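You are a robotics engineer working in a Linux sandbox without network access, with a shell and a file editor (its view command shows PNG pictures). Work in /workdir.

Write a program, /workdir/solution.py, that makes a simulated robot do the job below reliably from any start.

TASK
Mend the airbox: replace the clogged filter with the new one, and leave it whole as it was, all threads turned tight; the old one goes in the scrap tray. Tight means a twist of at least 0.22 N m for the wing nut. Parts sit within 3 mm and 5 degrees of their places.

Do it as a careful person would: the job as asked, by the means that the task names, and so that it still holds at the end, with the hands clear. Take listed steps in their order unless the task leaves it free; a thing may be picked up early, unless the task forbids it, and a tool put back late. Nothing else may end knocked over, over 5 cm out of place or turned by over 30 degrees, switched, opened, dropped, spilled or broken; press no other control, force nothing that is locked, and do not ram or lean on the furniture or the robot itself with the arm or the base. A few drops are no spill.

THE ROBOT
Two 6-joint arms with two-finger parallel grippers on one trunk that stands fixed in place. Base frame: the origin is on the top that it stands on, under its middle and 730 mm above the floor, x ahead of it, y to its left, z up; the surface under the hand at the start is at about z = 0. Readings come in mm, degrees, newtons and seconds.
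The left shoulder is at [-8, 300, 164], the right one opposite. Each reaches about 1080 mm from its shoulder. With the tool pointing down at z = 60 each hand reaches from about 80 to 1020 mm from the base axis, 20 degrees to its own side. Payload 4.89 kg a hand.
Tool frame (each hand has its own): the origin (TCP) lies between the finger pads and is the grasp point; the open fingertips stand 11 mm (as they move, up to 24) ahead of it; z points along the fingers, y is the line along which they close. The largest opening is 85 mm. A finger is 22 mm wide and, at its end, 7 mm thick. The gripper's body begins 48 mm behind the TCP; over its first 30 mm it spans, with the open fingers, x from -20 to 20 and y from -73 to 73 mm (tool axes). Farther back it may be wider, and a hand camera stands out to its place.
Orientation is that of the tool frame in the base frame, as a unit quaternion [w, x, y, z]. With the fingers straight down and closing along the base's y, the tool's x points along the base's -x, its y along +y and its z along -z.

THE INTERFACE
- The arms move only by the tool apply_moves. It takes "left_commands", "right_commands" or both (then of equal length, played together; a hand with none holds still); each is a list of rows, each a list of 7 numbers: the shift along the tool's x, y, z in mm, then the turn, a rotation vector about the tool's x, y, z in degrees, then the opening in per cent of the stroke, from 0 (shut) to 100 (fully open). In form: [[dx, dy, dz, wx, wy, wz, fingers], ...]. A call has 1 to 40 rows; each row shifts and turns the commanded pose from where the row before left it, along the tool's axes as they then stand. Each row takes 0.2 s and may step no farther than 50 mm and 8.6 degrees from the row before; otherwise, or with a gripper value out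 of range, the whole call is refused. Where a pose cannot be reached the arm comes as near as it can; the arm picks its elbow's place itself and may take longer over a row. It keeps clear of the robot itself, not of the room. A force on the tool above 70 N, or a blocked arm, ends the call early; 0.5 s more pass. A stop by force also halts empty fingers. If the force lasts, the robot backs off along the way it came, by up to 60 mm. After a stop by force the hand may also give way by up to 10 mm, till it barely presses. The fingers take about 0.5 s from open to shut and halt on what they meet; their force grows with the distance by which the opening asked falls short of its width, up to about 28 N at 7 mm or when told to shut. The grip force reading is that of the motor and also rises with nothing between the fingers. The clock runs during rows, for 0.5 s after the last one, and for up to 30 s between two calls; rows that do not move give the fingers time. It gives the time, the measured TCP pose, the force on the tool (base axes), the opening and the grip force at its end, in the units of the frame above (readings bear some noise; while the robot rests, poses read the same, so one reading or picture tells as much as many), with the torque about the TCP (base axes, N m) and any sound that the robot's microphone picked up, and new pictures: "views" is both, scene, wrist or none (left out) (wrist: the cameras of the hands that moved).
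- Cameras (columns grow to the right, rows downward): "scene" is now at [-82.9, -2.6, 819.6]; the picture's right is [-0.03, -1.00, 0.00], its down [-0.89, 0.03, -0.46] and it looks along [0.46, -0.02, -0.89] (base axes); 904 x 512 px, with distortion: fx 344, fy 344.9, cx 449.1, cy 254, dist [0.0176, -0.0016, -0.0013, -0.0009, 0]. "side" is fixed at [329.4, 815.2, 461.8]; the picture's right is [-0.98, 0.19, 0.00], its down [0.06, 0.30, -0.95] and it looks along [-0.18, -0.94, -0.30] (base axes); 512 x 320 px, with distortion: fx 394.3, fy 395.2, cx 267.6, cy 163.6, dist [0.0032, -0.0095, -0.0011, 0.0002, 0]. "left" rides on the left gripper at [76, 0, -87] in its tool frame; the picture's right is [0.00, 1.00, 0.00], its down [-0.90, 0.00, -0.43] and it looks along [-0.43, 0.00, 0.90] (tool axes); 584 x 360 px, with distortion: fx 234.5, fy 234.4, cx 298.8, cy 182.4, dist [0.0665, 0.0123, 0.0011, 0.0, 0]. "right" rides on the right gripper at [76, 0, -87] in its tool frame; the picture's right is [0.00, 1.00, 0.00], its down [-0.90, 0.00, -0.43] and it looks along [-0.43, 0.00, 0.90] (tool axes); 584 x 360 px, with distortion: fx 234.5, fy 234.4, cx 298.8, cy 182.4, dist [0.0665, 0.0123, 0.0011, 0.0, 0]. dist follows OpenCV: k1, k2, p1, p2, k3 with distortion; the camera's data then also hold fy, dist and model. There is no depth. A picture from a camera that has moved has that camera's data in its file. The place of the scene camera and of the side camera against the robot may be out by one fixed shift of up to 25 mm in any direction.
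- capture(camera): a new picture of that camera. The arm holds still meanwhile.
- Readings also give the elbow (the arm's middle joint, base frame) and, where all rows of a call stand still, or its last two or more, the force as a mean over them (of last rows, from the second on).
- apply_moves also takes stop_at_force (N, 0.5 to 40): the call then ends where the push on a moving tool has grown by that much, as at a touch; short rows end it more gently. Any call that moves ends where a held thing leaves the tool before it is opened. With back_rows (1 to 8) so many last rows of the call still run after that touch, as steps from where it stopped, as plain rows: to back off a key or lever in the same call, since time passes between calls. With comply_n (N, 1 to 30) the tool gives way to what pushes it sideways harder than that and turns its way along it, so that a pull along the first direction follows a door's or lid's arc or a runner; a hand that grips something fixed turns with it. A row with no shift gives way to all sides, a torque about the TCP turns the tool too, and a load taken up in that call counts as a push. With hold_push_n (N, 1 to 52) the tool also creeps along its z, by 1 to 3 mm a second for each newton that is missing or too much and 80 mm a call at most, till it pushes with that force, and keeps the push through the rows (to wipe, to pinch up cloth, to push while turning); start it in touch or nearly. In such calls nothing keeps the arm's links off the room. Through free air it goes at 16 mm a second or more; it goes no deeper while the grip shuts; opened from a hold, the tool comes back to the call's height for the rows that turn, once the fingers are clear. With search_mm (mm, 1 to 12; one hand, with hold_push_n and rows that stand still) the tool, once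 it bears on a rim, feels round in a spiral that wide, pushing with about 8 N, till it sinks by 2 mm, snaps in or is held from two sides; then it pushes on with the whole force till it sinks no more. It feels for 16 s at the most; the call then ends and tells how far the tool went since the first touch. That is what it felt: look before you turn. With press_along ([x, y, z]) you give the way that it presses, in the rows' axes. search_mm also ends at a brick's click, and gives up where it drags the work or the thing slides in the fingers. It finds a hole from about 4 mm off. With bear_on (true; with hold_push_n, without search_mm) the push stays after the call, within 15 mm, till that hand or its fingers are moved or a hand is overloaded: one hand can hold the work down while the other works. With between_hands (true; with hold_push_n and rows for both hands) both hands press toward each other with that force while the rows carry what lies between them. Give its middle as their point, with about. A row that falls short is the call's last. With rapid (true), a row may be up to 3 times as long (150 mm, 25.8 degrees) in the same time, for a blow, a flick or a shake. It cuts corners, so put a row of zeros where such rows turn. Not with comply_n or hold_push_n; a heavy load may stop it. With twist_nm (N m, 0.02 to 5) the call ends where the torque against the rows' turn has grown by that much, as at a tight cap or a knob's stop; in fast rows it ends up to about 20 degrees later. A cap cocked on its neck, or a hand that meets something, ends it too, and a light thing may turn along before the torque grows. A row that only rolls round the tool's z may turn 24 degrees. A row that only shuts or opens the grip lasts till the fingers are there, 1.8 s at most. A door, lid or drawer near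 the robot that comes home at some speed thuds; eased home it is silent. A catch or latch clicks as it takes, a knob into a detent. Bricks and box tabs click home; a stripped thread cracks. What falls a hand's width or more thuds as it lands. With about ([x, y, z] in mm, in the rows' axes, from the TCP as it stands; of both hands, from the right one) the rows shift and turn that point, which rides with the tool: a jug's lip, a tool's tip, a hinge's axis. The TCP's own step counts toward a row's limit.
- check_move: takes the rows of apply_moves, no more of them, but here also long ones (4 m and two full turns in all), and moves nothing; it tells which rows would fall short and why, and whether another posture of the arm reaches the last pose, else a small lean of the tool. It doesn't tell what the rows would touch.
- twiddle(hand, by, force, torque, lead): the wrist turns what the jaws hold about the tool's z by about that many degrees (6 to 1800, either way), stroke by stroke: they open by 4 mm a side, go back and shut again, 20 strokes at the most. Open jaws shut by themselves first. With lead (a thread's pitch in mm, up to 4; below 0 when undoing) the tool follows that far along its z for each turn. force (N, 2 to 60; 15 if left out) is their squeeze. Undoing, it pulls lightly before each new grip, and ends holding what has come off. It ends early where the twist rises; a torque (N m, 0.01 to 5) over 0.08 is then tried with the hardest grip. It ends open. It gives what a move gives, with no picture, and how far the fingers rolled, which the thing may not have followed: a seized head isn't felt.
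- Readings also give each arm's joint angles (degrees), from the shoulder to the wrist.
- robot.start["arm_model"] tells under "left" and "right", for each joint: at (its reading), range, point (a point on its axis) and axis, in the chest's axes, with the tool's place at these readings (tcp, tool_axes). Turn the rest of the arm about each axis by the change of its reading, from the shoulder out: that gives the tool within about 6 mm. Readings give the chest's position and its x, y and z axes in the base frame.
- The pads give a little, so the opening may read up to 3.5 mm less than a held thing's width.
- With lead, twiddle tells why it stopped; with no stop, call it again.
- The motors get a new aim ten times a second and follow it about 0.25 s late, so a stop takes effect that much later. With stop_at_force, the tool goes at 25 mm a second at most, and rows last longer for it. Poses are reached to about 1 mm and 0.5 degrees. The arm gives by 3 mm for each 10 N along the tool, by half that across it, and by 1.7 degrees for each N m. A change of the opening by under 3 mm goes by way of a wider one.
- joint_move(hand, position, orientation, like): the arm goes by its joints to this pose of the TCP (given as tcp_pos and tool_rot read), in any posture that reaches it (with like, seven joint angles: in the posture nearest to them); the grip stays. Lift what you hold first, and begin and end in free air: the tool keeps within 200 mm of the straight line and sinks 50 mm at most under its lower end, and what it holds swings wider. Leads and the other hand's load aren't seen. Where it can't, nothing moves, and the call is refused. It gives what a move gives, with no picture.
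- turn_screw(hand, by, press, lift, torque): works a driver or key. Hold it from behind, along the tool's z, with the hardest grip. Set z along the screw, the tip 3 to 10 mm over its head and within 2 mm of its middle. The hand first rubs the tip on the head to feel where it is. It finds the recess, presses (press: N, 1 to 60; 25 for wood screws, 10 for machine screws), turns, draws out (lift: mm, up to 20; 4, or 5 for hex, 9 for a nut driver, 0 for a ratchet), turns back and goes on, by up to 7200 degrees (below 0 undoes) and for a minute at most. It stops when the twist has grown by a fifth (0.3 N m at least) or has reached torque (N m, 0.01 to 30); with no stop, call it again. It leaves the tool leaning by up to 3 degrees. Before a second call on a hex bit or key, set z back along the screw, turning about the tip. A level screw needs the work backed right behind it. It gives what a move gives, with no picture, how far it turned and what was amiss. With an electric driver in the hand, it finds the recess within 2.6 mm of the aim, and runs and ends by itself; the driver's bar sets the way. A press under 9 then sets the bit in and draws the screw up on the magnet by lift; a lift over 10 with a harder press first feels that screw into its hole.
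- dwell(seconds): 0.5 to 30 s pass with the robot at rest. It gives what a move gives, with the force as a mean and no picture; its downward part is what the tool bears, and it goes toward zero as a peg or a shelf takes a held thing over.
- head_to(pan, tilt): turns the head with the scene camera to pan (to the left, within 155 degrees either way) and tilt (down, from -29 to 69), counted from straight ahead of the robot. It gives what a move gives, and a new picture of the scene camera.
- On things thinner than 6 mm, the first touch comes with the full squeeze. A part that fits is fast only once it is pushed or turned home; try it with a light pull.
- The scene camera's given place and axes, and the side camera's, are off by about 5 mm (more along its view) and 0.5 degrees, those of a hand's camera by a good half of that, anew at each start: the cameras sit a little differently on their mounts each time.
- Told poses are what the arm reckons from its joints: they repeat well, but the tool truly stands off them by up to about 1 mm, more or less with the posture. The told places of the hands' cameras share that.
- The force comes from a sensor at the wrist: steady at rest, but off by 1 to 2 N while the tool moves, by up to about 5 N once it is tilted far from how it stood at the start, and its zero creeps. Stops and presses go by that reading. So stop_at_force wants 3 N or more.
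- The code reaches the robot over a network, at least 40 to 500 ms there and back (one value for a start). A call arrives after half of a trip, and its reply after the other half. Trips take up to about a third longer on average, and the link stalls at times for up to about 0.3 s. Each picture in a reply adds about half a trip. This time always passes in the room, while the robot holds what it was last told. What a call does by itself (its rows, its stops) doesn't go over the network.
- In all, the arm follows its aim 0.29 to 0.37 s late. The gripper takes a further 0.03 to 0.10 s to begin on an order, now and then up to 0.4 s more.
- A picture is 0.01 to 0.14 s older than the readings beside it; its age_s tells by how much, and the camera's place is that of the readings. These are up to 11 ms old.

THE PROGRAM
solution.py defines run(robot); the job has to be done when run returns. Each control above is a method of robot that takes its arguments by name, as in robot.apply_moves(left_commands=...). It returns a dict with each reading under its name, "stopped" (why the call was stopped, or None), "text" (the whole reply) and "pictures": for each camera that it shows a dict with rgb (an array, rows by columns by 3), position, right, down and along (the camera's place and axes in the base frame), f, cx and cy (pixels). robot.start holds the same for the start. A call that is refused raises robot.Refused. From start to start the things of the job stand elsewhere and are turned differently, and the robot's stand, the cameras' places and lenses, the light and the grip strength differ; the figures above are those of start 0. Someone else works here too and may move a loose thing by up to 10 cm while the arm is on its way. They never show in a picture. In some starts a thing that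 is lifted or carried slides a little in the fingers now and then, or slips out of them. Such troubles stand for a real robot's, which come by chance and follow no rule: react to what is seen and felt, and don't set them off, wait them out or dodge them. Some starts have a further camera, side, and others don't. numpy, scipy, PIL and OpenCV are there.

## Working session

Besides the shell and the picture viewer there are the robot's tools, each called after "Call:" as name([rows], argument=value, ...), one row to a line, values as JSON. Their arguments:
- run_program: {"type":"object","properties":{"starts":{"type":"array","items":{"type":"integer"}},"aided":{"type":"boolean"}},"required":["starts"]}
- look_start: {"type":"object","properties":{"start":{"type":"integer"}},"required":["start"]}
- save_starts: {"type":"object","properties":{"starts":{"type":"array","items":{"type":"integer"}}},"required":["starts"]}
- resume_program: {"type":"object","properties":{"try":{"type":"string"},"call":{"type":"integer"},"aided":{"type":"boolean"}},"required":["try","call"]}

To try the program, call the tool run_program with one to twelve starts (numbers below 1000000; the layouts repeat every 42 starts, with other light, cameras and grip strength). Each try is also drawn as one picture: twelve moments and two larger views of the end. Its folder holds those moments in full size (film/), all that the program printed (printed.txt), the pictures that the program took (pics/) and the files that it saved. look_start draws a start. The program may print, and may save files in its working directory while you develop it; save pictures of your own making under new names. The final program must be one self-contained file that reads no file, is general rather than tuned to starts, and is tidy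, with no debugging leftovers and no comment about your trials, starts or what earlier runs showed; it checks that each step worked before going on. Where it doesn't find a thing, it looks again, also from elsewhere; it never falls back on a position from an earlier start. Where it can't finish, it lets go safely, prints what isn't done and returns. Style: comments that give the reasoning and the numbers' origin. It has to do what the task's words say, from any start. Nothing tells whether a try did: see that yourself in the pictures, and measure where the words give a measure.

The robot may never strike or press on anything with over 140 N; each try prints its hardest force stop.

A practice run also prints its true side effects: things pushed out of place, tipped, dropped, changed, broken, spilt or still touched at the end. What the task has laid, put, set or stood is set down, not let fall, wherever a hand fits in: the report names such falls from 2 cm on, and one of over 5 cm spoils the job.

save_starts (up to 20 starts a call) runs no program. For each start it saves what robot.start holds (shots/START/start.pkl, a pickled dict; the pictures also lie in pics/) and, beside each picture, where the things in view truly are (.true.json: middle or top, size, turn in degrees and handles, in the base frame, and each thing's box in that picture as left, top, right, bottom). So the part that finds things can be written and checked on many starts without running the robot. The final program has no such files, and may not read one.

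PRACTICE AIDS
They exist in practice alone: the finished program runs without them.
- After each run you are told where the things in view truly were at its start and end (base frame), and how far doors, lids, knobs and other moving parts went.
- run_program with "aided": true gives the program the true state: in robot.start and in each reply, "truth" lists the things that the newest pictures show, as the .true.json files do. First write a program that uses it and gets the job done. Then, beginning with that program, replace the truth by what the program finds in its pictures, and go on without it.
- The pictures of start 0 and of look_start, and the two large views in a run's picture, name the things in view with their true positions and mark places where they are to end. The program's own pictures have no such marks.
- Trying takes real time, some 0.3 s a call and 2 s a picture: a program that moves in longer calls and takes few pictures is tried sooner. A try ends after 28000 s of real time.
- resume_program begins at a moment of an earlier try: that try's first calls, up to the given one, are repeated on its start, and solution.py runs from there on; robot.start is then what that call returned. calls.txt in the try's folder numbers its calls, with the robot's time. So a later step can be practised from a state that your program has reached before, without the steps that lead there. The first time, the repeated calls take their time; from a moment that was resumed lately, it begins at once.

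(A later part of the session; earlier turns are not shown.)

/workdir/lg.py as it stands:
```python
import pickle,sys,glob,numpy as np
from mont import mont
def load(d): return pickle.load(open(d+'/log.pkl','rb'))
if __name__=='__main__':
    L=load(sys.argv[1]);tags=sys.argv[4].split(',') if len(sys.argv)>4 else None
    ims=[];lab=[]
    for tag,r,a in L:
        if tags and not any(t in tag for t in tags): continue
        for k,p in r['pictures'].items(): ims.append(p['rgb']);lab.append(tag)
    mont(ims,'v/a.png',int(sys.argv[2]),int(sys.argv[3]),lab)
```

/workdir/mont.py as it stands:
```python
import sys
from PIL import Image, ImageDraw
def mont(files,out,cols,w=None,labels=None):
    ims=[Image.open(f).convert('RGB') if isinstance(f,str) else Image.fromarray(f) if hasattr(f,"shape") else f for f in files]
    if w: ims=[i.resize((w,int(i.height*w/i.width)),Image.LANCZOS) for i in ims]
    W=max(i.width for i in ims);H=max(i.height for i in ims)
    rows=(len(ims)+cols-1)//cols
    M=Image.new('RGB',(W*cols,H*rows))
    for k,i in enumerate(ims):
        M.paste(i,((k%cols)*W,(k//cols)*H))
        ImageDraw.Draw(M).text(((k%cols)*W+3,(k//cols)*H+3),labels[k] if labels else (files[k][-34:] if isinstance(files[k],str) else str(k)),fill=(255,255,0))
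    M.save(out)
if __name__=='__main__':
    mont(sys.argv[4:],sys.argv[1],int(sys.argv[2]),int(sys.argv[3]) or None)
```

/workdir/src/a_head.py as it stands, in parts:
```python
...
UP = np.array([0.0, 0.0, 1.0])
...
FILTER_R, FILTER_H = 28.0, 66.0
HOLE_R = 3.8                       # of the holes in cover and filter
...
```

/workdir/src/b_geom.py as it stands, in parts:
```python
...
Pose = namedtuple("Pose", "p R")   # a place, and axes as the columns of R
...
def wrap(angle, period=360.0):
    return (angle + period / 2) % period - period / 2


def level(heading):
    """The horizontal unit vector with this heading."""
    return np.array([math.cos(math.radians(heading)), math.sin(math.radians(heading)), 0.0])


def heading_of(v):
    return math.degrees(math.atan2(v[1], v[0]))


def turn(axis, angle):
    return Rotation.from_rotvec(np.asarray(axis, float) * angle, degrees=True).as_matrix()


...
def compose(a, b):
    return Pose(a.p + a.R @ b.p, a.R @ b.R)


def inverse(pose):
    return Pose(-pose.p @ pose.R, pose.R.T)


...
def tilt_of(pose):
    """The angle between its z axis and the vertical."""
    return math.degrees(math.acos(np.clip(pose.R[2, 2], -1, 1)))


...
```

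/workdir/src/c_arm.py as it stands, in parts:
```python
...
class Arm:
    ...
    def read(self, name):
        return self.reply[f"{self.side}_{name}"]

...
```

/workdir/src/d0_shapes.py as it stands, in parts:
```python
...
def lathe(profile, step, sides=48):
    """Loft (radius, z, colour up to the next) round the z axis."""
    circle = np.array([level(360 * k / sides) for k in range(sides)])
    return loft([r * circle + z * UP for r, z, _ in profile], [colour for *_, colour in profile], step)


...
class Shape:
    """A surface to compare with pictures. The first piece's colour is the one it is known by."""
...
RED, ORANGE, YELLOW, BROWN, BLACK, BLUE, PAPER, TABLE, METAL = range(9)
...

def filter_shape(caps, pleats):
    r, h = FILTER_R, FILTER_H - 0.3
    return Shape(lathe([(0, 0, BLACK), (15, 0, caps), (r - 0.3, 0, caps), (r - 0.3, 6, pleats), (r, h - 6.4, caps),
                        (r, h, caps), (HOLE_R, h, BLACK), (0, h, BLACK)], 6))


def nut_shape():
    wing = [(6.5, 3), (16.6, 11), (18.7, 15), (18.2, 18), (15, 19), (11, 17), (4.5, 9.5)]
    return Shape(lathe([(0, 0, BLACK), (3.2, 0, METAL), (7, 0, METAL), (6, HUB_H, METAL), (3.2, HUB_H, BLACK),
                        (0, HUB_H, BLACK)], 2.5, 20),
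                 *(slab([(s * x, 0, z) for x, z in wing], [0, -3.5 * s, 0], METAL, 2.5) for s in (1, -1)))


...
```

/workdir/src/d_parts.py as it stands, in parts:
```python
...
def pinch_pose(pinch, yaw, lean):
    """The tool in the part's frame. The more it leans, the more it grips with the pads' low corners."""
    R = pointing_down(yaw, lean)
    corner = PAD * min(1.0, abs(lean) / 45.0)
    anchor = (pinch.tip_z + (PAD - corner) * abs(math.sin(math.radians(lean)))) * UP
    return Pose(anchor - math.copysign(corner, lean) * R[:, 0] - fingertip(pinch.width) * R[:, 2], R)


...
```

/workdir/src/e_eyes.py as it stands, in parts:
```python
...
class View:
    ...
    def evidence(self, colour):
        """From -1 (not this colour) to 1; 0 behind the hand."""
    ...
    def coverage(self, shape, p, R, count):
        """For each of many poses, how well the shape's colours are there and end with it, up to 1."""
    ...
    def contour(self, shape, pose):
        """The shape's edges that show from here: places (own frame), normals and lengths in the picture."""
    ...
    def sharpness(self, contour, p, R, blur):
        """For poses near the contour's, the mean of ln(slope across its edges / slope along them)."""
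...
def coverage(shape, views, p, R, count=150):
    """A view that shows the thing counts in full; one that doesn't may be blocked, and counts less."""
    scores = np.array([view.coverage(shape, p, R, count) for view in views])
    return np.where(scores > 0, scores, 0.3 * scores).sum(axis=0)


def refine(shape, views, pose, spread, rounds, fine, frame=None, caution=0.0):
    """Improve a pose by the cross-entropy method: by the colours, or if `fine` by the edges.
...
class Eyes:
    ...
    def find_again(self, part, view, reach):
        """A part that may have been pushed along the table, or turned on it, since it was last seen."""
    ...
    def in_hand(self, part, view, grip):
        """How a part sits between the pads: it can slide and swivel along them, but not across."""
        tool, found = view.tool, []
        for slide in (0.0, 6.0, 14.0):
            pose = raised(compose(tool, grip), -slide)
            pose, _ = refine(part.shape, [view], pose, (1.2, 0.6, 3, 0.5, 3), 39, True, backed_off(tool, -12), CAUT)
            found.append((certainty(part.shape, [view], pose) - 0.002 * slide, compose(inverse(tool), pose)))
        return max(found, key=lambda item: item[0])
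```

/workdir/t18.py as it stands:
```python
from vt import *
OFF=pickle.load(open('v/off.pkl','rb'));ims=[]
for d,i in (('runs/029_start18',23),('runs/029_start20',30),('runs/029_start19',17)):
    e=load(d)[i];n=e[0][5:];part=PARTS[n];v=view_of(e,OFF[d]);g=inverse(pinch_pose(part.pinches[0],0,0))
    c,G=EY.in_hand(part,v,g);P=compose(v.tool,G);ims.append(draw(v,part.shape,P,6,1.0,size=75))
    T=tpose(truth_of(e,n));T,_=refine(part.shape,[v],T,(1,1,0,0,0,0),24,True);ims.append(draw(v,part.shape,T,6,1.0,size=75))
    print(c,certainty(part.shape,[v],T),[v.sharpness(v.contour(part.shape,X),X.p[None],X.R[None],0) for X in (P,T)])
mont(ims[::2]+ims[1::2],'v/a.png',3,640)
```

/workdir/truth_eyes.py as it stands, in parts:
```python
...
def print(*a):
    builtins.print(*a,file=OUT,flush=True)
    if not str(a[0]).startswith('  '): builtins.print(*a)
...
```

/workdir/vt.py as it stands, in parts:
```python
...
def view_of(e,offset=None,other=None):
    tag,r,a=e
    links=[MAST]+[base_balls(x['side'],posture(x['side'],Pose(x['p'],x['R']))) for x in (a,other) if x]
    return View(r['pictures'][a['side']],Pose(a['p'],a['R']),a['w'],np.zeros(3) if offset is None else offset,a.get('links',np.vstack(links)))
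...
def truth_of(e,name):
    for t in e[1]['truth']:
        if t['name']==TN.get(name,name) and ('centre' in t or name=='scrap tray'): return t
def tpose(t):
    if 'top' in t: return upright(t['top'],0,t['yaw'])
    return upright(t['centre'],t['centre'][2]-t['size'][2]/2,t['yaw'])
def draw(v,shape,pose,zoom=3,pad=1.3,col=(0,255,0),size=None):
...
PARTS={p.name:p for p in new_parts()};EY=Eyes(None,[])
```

```bash
cd /workdir && cat t9.py; export OMP_NUM_THREADS=1; python3 t18.py
```

```text
from vt import *
def cover(R=43,sr=12,sz=12,br=19,bz=72,top=86,hole=3.8,R0=43,bt=19):
    sh=[(R-sr+sr*math.cos(a),bz-sz+sz*math.sin(a),RED) for a in np.linspace(0,math.pi/2,6)]
    return Shape(lathe([(0,0,RED),(R0,0,RED),*sh,(br,bz,RED),(bt,top,RED),(hole,top,BLACK),(0,top,BLACK)],6))
def filt(r=28,lip=6,lip0=6,pr=1.5,hole=3.5,h=66,r0=28):
    return Shape(lathe([(0,0,BLACK),(15,0,ORANGE),(r0,0,ORANGE),(r0,lip0,YELLOW),(r0-pr,12,YELLOW),(r-pr,h-12,YELLOW),(r,h-lip,ORANGE),(r,h,ORANGE),(hole,h,BLACK),(0,h,BLACK)],6))
def nut(r0=7,r1=5.7,hh=10,hole=3,th=3,sx=1,sz=1,dz=0):
    wing = np.array([(6.5, 3), (17, 11), (19, 15), (18.5, 18), (15, 19), (11, 17), (4.5, 9.5)])*[sx,sz]+[0,dz]
    return Shape(lathe([(0,0,BLACK),(hole,0,METAL),(r0,0,METAL),(r1,hh,METAL),(hole,hh,BLACK),(0,hh,BLACK)],2.5,20),*(slab([(s*x,0,z) for x,z in wing],[0,-th*s,0],METAL,2.5) for s in (1,-1)))
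name=sys.argv[1];mk={'cover':cover,'new filter':filt,'wing nut':nut}[name]
import inspect
par={k:v.default for k,v in inspect.signature(mk).parameters.items()}
V=[]
for d in sorted(glob.glob('runs/029*')):
    L=load(d)
    # camera offset from new filter standing
    o=[]
    for e in L:
        if e[0]=='has_moved new filter':
            v=view_of(e);P=tpose(truth_of(e,'new filter'))
            F,_=refine(SH['new filter'],[v],P,(3,3,2),24,True);o.append((P.p-F.p)@v.tool.R)
    if not o: continue
    off=np.median(o,0);k=0
    for e in L:
        if not e[2]: continue
        t=truth_of(e,name)
        if not t or t['tilt']>1 or t['centre'][2]>50: continue
        v=view_of(e,off);P=tpose(t)
        if np.linalg.norm(v.position-P.p)>270 or coverage(SH[name],[v],P.p[None],P.R[None])[0]<.6 or k>5: continue
        k+=1;V.append([v,P])
print(len(V))
def total(par):
    s=mk(**par);T=0
    for v,P in V:
        F,_=refine(s,[v],P,(.7,.7,0,0,0,2*(name=='wing nut')),8,True) 
        T+=v.sharpness(v.contour(s,F),F.p[None],F.R[None],0)[0]
    return T/len(V)
for x in V: x[1]=refine(SH[name],[x[0]],x[1],(1.5,1.5,0,0,0,3*(name=='wing nut')),18,True)[0]
best=total(par)
for step in (1,.5,.25):
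    for k in par:
        st=step*(3 if k in('sr','sz') and name=='cover' else .04 if k in('sx','sz') else .6)
        for sg in (1,-1):
            while True:
                q=dict(par);q[k]+=sg*st;b=total(q)
                if b>best+.0005: best,par=b,q
                else: break
    print(best,{k:round(v,2) for k,v in par.items()},flush=True)
1.1774840260758281 1.1949691684173656 [array([1.59], dtype=float32), array([1.51], dtype=float32)]
1.3539986322898543 1.210986787269032 [array([1.5], dtype=float32), array([1.47], dtype=float32)]
0.7326072064331977 0.457834610977484 [array([1.13], dtype=float32), array([0.97], dtype=float32)]
```

View /workdir/v/a.png

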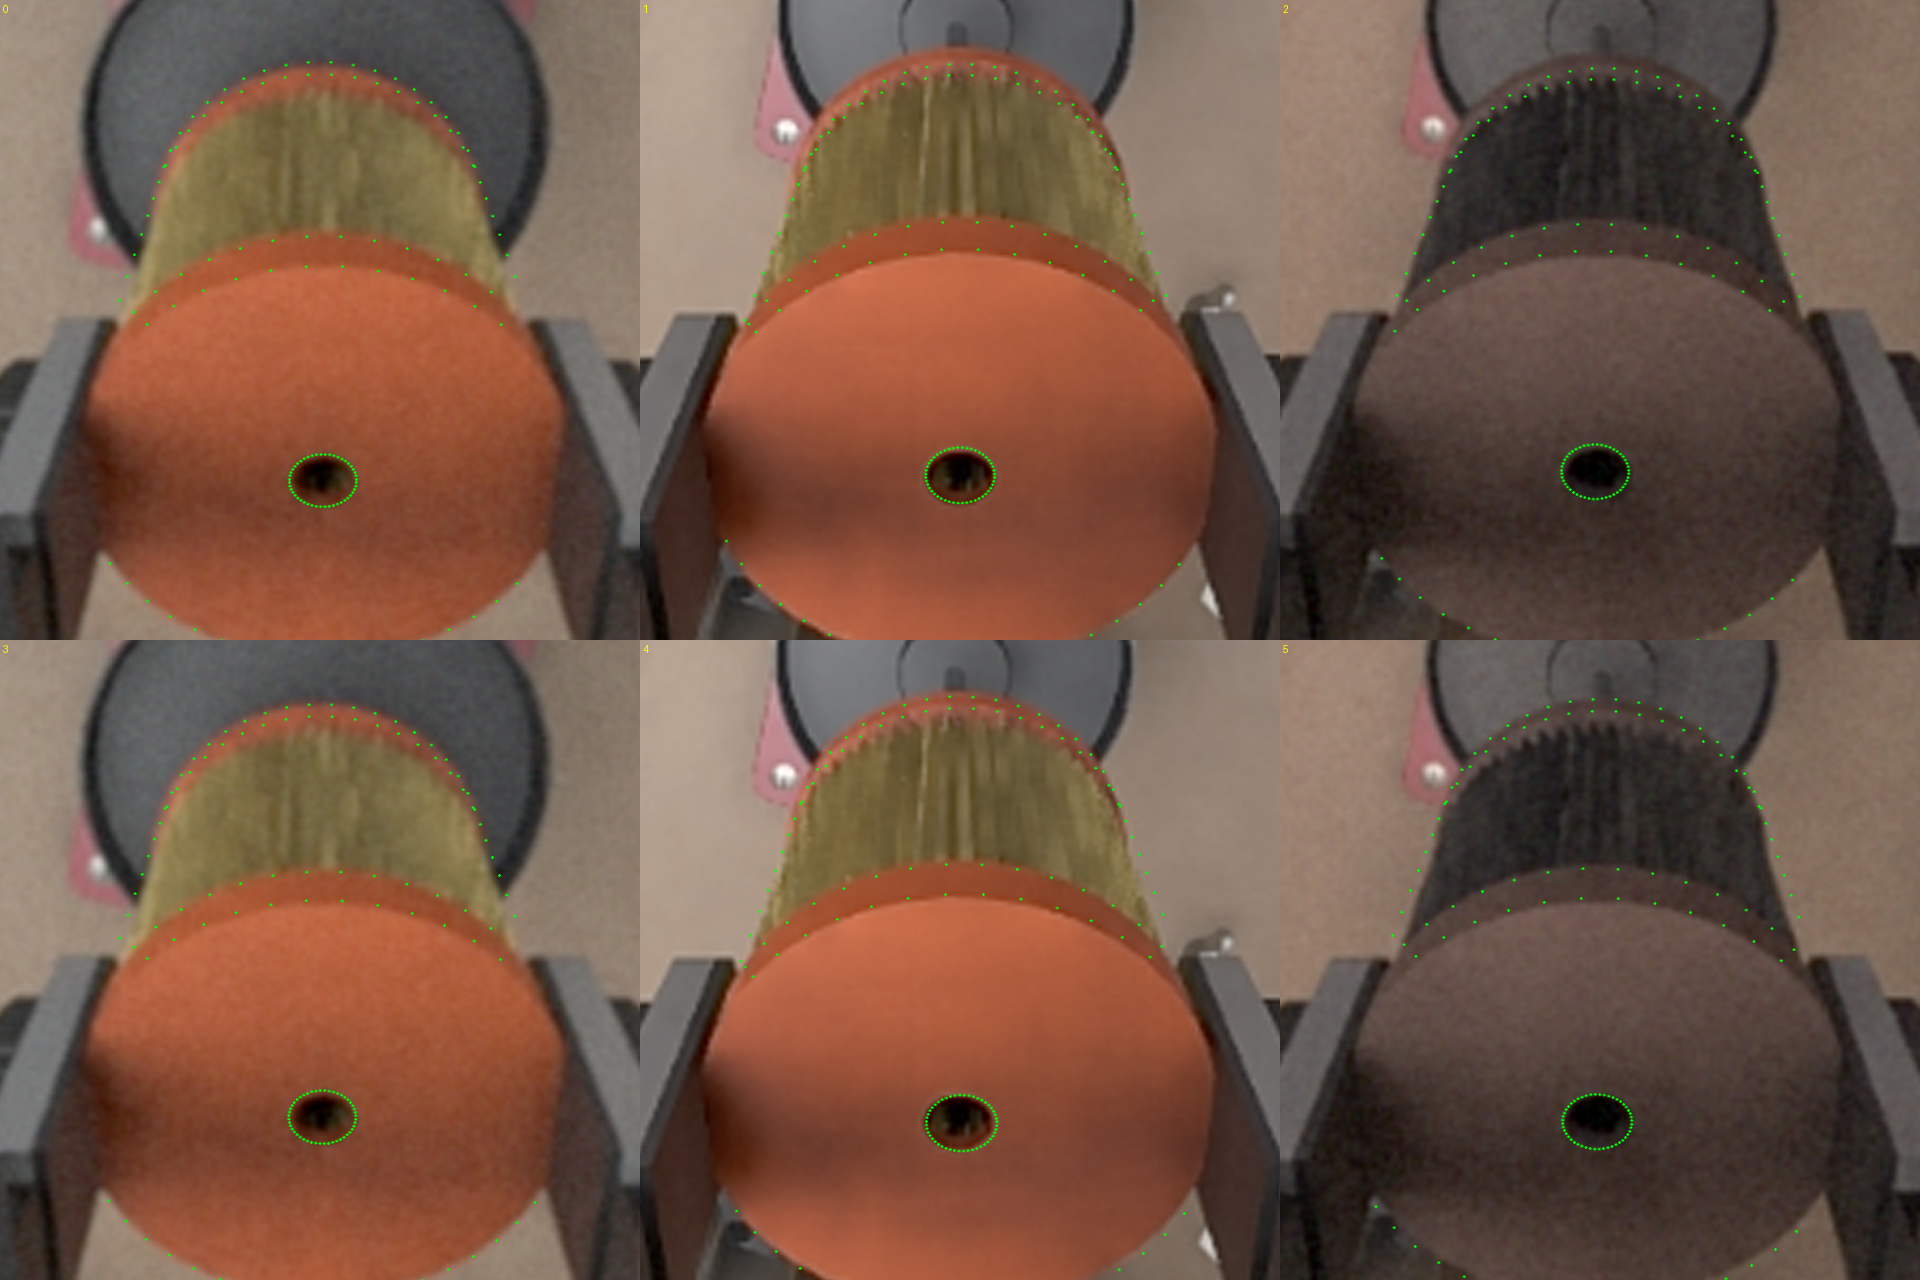

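```bash
cd /workdir && export OMP_NUM_THREADS=1 && cat > t19.py <<'E'
from vt import *
import inspect
OFF=pickle.load(open('v/off.pkl','rb'))
def filt(r=28,lip=7,lip0=6,pr=26.3,hole=3.8,h=66,r0=28,caps=ORANGE,pl=YELLOW):
    return Shape(lathe([(0,0,BLACK),(15,0,caps),(r0,0,caps),(r0,lip0,caps),(pr,lip0,pl),(pr,h-lip,caps),(r,h-lip,caps),(r,h,caps),(hole,h,BLACK),(0,h,BLACK)],6))
par={k:v.default for k,v in inspect.signature(filt).parameters.items() if k not in('caps','pl')}
V=[]
for d in sorted(glob.glob('runs/029*')):
    L=load(d);k={}
    for e in L:
        if e[0] in('hand new filter','hand clogged filter','has_moved new filter'):
            n=e[0].split(' ',1)[1];t=truth_of(e,n)
            if not t or t['tilt']>.7 or k.get(e[0],0)>1: continue
            k[e[0]]=k.get(e[0],0)+1
            v=view_of(e,OFF[d]);V.append([v,tpose(t)])
print(len(V))
s=filt(**par)
for x in V: x[1]=refine(s,[x[0]],x[1],(1,1,0,0,0,0),18,True)[0]
def total(par):
    s=filt(**par);T=0
    for v,P in V:
        F,_=refine(s,[v],P,(.4,.4,0,0,0,0),2,True) 
        T+=v.sharpness(v.contour(s,F),F.p[None],F.R[None],0)[0]
    return T/len(V)
best=total(par)
for step in (.6,.3,.15):
    for k in par:
        for sg in (1,-1):
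            while True:
                q=dict(par);q[k]+=sg*step;b=total(q)
                if b>best+.0005: best,par=b,q
                else: break
    print(best,{k:round(v,2) for k,v in par.items()},flush=True)
    s=filt(**par)
    for x in V: x[1]=refine(s,[x[0]],x[1],(.5,.5,0,0,0,0),12,True)[0]
    best=total(par)
E
time python3 t19.py
```

```text
61
1.5482888 {'r': 27.4, 'lip': 7.6, 'lip0': 0.0, 'pr': 26.9, 'hole': 3.8, 'h': 66.6, 'r0': 26.8}
1.5653576 {'r': 27.4, 'lip': 7.3, 'lip0': 0.0, 'pr': 27.2, 'hole': 3.8, 'h': 66.9, 'r0': 27.1}
1.5663692 {'r': 27.4, 'lip': 7.3, 'lip0': 0.0, 'pr': 27.2, 'hole': 3.65, 'h': 66.9, 'r0': 27.1}
real	0m13.311s
user	0m12.479s
sys	0m0.824s
```

```bash
cd /workdir && export OMP_NUM_THREADS=1 && cat > t20.py <<'E'
from vt import *
import inspect
OFF=pickle.load(open('v/off.pkl','rb'))
def filt(caps,pl,r=28,lip=7,lip0=7,pr=26.3,hole=3.8,h=66,step=1):
    mid=[(r,lip0,caps),(pr,lip0,pl),(pr,h-lip,caps)] if step==1 else [(r,lip0,caps),(pr,lip0+2,pl),(pr,h-lip,caps)] if step==2 else [(r,lip0,pl),(pr,lip0+8,pl),(pr,h-lip,caps)]
    return Shape(lathe([(0,0,BLACK),(15,0,caps),(r,0,caps),*mid,(r,h-lip,caps),(r,h,caps),(hole,h,BLACK),(0,h,BLACK)],6))
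V=[]
for d in sorted(glob.glob('runs/029*')):
    L=load(d);k={}
    for e in L:
        if e[0] in('hand new filter','hand clogged filter'):
            n=e[0].split(' ',1)[1];t=truth_of(e,n)
            if not t or k.get(e[0],0)>1: continue
            k[e[0]]=k.get(e[0],0)+1
            V.append([view_of(e,OFF[d]),n,t])
def test(**par):
    R=[]
    for n,c in (('new filter',(ORANGE,YELLOW)),('clogged filter',(BROWN,BLACK))): PARTS[n].shape=filt(*c,**par)
    for v,n,t in V:
        part=PARTS[n];tool=v.tool;lean=180-tilt_of(tool);g0=inverse(pinch_pose(part.pinches[0],0,round(lean/12)*12*np.sign(tool.R[2,0])))
        c,G=EY.in_hand(part,v,g0);P=compose(tool,G);err=(P.p+P.R[:,2]*33-t['centre'])@tool.R
        R.append((c,*err,tilt_of(P)-t['tilt']))
    R=np.array(R);print(par,len(R),np.median(R,0),np.median(abs(R-np.median(R,0)),0)*1.5,np.percentile(abs(R[:,1:]),92,axis=0),flush=True)
for a in sys.argv[1:]: test(**eval(f'dict({a})'))
E
time python3 t20.py "" "r=27.5" "r=27.5,pr=26.8" "r=27.5,step=2" "r=27.5,step=3" "r=27.5,lip=7.3,h=66.3,pr=26.5" "r=27.25,pr=26"
```

```text
{} 45 [0.95 0.14 0.15 0.68 0.59] [0.15 0.83 0.65 0.57 0.34] [1.23 1.4  1.44 0.94]
{'r': 27.5} 45 [ 0.87  0.96  0.22 -0.43  0.33] [0.14 0.93 0.69 0.69 0.29] [2.01 1.28 1.53 0.92]
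{'r': 27.5, 'pr': 26.8} 45 [ 0.97  0.76  0.21 -0.32  0.52] [0.17 0.84 0.64 0.63 0.44] [1.69 1.35 1.54 1.11]
{'r': 27.5, 'step': 2} 45 [ 1.04  1.1   0.12 -0.53  0.25] [0.12 0.89 0.78 0.56 0.24] [1.88 1.37 1.55 0.61]
{'r': 27.5, 'step': 3} 45 [ 1.05  0.77  0.22 -0.32  0.47] [0.19 1.1  0.74 0.53 0.36] [1.8  1.52 1.69 1.49]
{'r': 27.5, 'lip': 7.3, 'h': 66.3, 'pr': 26.5} 45 [ 0.87  0.82  0.25 -0.2   0.54] [0.14 1.01 0.7  0.61 0.43] [1.92 1.36 1.49 1.13]
{'r': 27.25, 'pr': 26} 45 [ 0.93  1.52  0.13 -1.12  0.46] [0.11 0.91 0.8  0.81 0.34] [2.45 1.23 2.25 0.92]
real	0m38.594s
user	0m37.959s
sys	0m0.620s
```

```bash
cd /workdir && export OMP_NUM_THREADS=1 && python3 t20.py "r=27.8,step=2" "r=28,step=2" "r=28,step=2,pr=26.6" && python3 - <<'E'
p='src/d0_shapes.py';s=open(p).read()
old=s[s.index("def filter_shape"):s.index("def nut_shape")]
new='''def filter_shape(caps, pleats):
    r, h, paper = FILTER_R, FILTER_H, FILTER_R - 1.7       # the caps are 7 mm thick; the lower one is a ring
    return Shape(lathe([(0, 0, BLACK), (15, 0, caps), (r, 0, caps), (r, 7, caps), (paper, 9, pleats),
                        (paper, h - 7, caps), (r, h - 7, caps), (r, h, caps), (HOLE_R, h, BLACK), (0, h, BLACK)], 6))


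'''
open(p,'w').write(s.replace(old,new))
E
python3 t17.py
```

```text
{'r': 27.8, 'step': 2} 45 [0.92 0.55 0.1  0.19 0.37] [0.1  0.84 0.72 0.59 0.32] [1.31 1.53 1.13 0.82]
{'r': 28, 'step': 2} 45 [0.9  0.38 0.07 0.53 0.65] [0.11 0.79 0.76 0.55 0.42] [1.35 1.18 1.31 1.13]
{'r': 28, 'step': 2, 'pr': 26.6} 45 [0.94 0.06 0.16 0.68 0.37] [0.1  0.83 0.75 0.62 0.26] [1.05 1.42 1.41 0.81]
start15 17 clogg c0.47 err [-0.5  1.1  1. ] tilt 0.5 0 lean 0 [1.1 1.1 2.1]
start20 22 clogg c0.24 err [0.6 0.1 9.5] tilt 3.3 4 lean 0 [-3.   1.4 -3.4]
cover 66 [ 0.82 -0.13 -0.04  0.47  0.39] [0.07 0.53 0.79 0.46 0.28] step [0.25 0.14 0.29]
clogg 24 [0.76 0.12 0.1  0.97 0.38] [0.24 0.66 0.59 1.9  0.45] step [0.45 0.2  0.7 ]
new 46 [0.88 0.62 0.03 0.25 0.88] [0.12 0.67 0.78 0.58 0.39] step [0.17 0.18 0.29]
```

```bash
cd /workdir && export OMP_NUM_THREADS=1 && python3 - <<'E'
p='src/d0_shapes.py';s=open(p).read()
s=s.replace("FILTER_R - 1.7 ","FILTER_R - 1.4 ");open(p,'w').write(s)
p='src/e_eyes.py';s=open(p).read()
s=s.replace("for slide in (0.0, 6.0, 14.0):","for slide in (0.0, 6.0, 14.0, -8.0):").replace("- 0.002 * slide","- 0.004 * abs(slide)")
open(p,'w').write(s)
E
python3 t17.py; cat > t21.py <<'E'
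from vt import *
OFF=pickle.load(open('v/off.pkl','rb'));R={}
rng=np.random.default_rng(1)
for d in sorted(glob.glob('runs/029*')):
    L=load(d)
    for i,e in enumerate(L):
        if e[0].startswith('has_moved '):
            n=e[0][10:];part=PARTS[n];v=view_of(e,OFF[d]);t=truth_of(e,n)
            if not t or t['tilt']>3: continue
            T=tpose(t)
            for shift in (2,25,70):
                if shift>2 and (i%3 or T.p[2]>40): continue
                part.pose=Pose(T.p+shift*level(rng.uniform(0,360)),turn(UP,rng.normal()*(3 if shift<5 else 30))@T.R if n=='wing nut' else T.R)
                t0=time.time();c,P=EY.find_again(part,v,110 if T.p[2]<40 else 0);err=(P.p-T.p)@v.tool.R;dt=time.time()-t0
                yaw=wrap(heading_of(P.R[:,0])-t['yaw'],180) if n=='wing nut' else 0
                R.setdefault((n,T.p[2]>40,shift),[]).append((c,*err[:2],yaw,dt))
                if abs(err).max()>2.5 or abs(yaw)>5: print(d[-7:],i,n,shift,f"{c:.2f}",err,yaw,'dist',np.linalg.norm(v.position-T.p).round())
for k,A in sorted(R.items()):
    A=np.array(A);print(k,len(A),'min c',A[:,0].min().round(2),np.median(A,0),A.std(0))
E
time python3 t21.py
```

```text
cover 66 [ 0.82 -0.12 -0.04  0.44  0.39] [0.07 0.52 0.79 0.45 0.29] step [0.21 0.12 0.26]
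clogg 24 [ 0.82 -0.05  0.15  0.67  0.2 ] [0.19 0.7  0.64 0.59 0.3 ] step [0.43 0.26 0.33]
new 46 [0.92 0.13 0.1  0.53 0.49] [0.14 0.64 0.74 0.58 0.33] step [0.21 0.15 0.23]
start11 34 wing nut 2 0.77 [ 2.72  0.38 -0.01] 0.15955223222913162 dist 135.0
start13 33 wing nut 70 0.17 [  11.46 -177.43   -0.42] -38.70431089852855 dist 185.0
start13 39 wing nut 25 0.24 [  16.52 -128.1    -0.  ] -30.498714740580056 dist 136.0
start13 39 wing nut 70 0.13 [-48.75 -19.79   0.  ] -42.524376372674396 dist 136.0
start14 33 wing nut 25 0.09 [-38.58 -83.3   -0.11] 10.235078942544817 dist 188.0
start16 26 cover 2 1.45 [21.4   6.46  0.06] 0 dist 271.0
_start6 34 wing nut 2 0.56 [2.58 0.9  0.01] 0.3012239381496471 dist 132.0
('clogged filter', np.False_, 2) 2 min c 1.24 [ 1.27 -0.55  0.05  0.    0.08] [0.03 0.12 0.12 0.   0.01]
('clogged filter', np.False_, 25) 1 min c 1.2 [ 1.2  -0.67  0.17  0.    0.08] [0. 0. 0. 0. 0.]
('clogged filter', np.False_, 70) 1 min c 1.2 [ 1.2  -0.67  0.17  0.    0.11] [0. 0. 0. 0. 0.]
('clogged filter', np.True_, 2) 26 min c 0.37 [0.59 0.31 0.1  0.   0.03] [0.1  0.62 0.63 0.   0.  ]
('cover', np.False_, 2) 32 min c 1.03 [ 1.25  0.34 -0.14  0.    0.06] [0.13 3.72 1.38 0.   0.01]
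('cover', np.False_, 25) 13 min c 1.03 [ 1.18  0.22 -0.04  0.    0.05] [0.1  0.57 0.83 0.   0.02]
('cover', np.False_, 70) 13 min c 0.93 [ 1.08  0.23 -0.04  0.    0.05] [0.12 0.57 0.83 0.   0.01]
('cover', np.True_, 2) 34 min c 0.92 [ 1.29  0.2  -0.08  0.    0.03] [0.14 0.46 0.71 0.   0.  ]
('new filter', np.False_, 2) 24 min c 0.99 [1.19 0.29 0.06 0.   0.07] [0.06 0.44 0.73 0.   0.01]
('new filter', np.False_, 25) 2 min c 1.02 [1.05 0.03 0.16 0.   0.08] [0.03 0.3  0.3  0.   0.  ]
('new filter', np.False_, 70) 2 min c 1.02 [1.05 0.03 0.16 0.   0.08] [0.03 0.3  0.3  0.   0.01]
('new filter', np.True_, 2) 11 min c 0.9 [1.05 0.17 0.03 0.   0.04] [0.07 0.48 0.64 0.   0.  ]
('wing nut', np.False_, 2) 27 min c 0.55 [0.74 1.28 0.35 0.24 0.26] [0.09 0.66 0.6  0.89 0.01]
('wing nut', np.False_, 25) 10 min c 0.09 [ 0.62  1.29  0.02 -0.28  0.25] [ 0.23 13.27 43.56  9.98  0.01]
('wing nut', np.False_, 70) 10 min c 0.13 [ 0.62  0.98 -0.03 -0.29  0.25] [ 0.22 15.6  52.91 16.23  0.01]
real	0m26.574s
user	0m26.248s
sys	0m0.319s
```

```bash
cd /workdir && export OMP_NUM_THREADS=1 && cat > t22.py <<'E'
from vt import *
OFF=pickle.load(open('v/off.pkl','rb'));ims=[];ims2=[]
for s,i in (('11',34),('13',33),('13',39),('14',33),('6',34),('18',34)):
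    d='runs/029_start'+s;L=load(d)
    while L[i][0]!='has_moved wing nut': i+=1
    e=L[i];part=PARTS['wing nut'];v=view_of(e,OFF[d]);T=tpose(truth_of(e,'wing nut'));part.pose=T
    c,P=EY.find_again(part,v,0);print(truth_of(e,'wing nut'),c,(P.p-T.p)@v.tool.R,[coverage(part.shape,[v],X.p[None],X.R[None]) for X in (T,P)])
    ims.append(draw(v,part.shape,T,3,1.0));ims2.append(draw(v,part.shape,P,3,1.0))
mont(ims+ims2,'v/a.png',6,320)
E
time python3 t22.py
```

```text
{'name': 'wing nut', 'centre': [286.0, 168.0, 10.0], 'size': [38.0, 14.0, 19.0], 'yaw': 120.0, 'tilt': 0, 'foot_top_z': [0.0, 19.0]} 0.7685195224085919 [ 2.72  0.38 -0.01] [array([0.1]), array([0.53])]
{'name': 'wing nut', 'centre': [290.0, -159.0, 10.0], 'size': [38.0, 14.0, 19.0], 'yaw': -151.0, 'tilt': 0, 'foot_top_z': [0.0, 19.0]} 0.7146359973510085 [1.96 0.57 0.  ] [array([0.58]), array([0.53])]
{'name': 'wing nut', 'centre': [289.0, -159.0, 10.0], 'size': [38.0, 14.0, 19.0], 'yaw': -147.0, 'tilt': 0, 'foot_top_z': [0.0, 19.0]} 0.7256030205210089 [1.86 0.86 0.  ] [array([0.51]), array([0.46])]
{'name': 'wing nut', 'centre': [97.0, 88.0, 10.0], 'size': [38.0, 14.0, 19.0], 'yaw': 90.0, 'tilt': 0, 'foot_top_z': [0.0, 19.0]} 0.7122746706947748 [ 0.54 -0.94  0.  ] [array([0.57]), array([0.58])]
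{'name': 'wing nut', 'centre': [261.0, -209.0, 10.0], 'size': [38.0, 14.0, 19.0], 'yaw': 61.0, 'tilt': 0, 'foot_top_z': [0.0, 19.0]} 0.5605312375033152 [2.58 0.9  0.01] [array([0.57]), array([0.5])]
{'name': 'wing nut', 'centre': [225.0, 65.0, 10.0], 'size': [38.0, 14.0, 19.0], 'yaw': -60.0, 'tilt': 0, 'foot_top_z': [0.0, 19.0]} 0.8333515942559013 [ 0.69 -0.33 -0.  ] [array([0.66]), array([0.78])]
real	0m1.365s
user	0m1.264s
sys	0m0.081s
```

View /workdir/v/a.png

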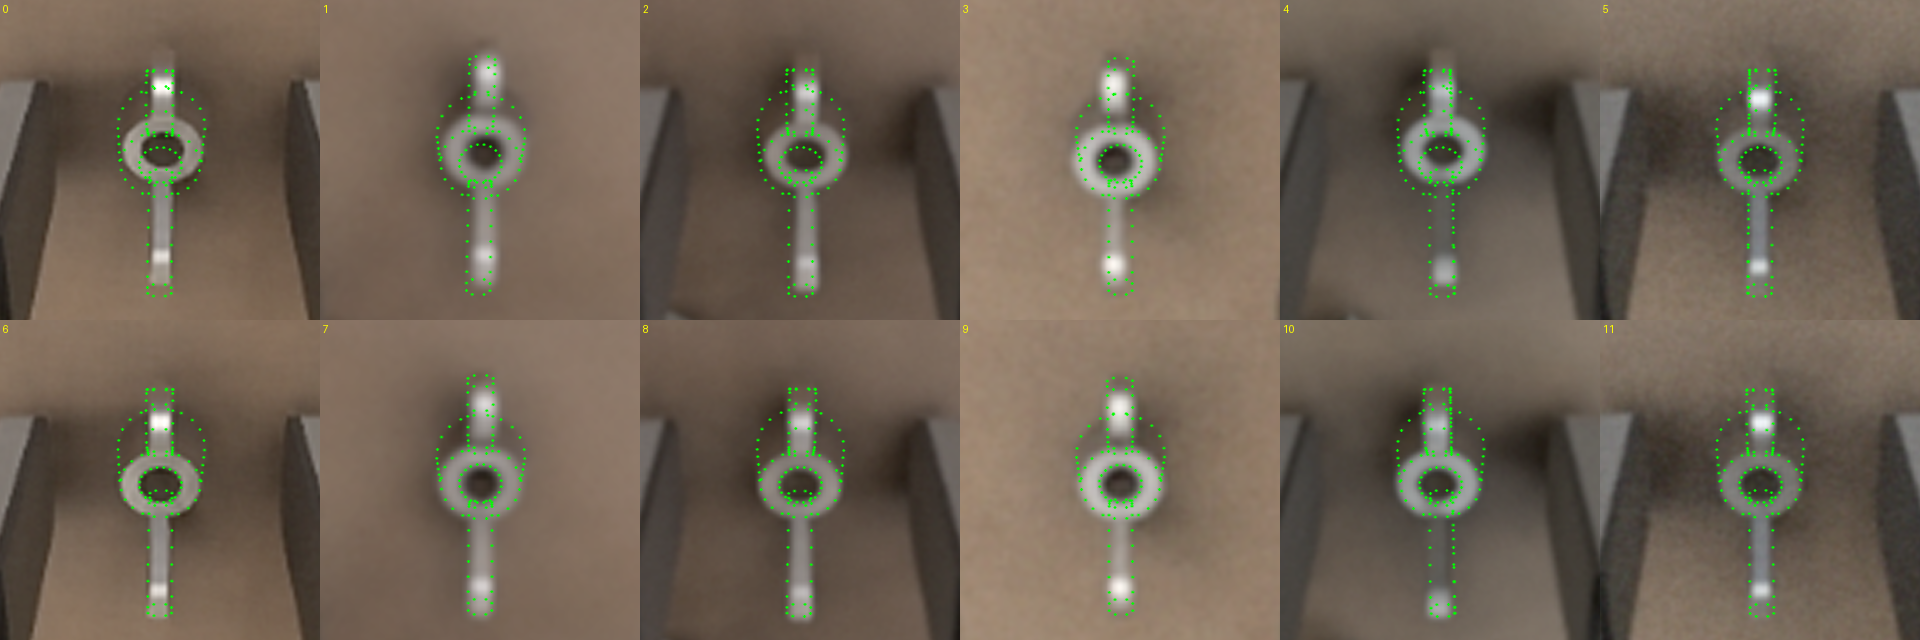

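```bash
cd /workdir && export OMP_NUM_THREADS=1 && cat > t23.py <<'E'
from vt import *
OFF=pickle.load(open('v/off.pkl','rb'));ims=[]
for s,i in (('13',33),('13',39),('14',33)):
    d='runs/029_start'+s;L=load(d)
    e=L[i];v=view_of(e,OFF[d]);ims.append(v.picture['rgb']);ims.append(np.dstack([(127+127*v.evidence(METAL)).astype('u1')]*3))
mont(ims,'v/a.png',2,700)
E
time python3 t23.py
```

```text
real	0m1.014s
user	0m0.948s
sys	0m0.064s
```

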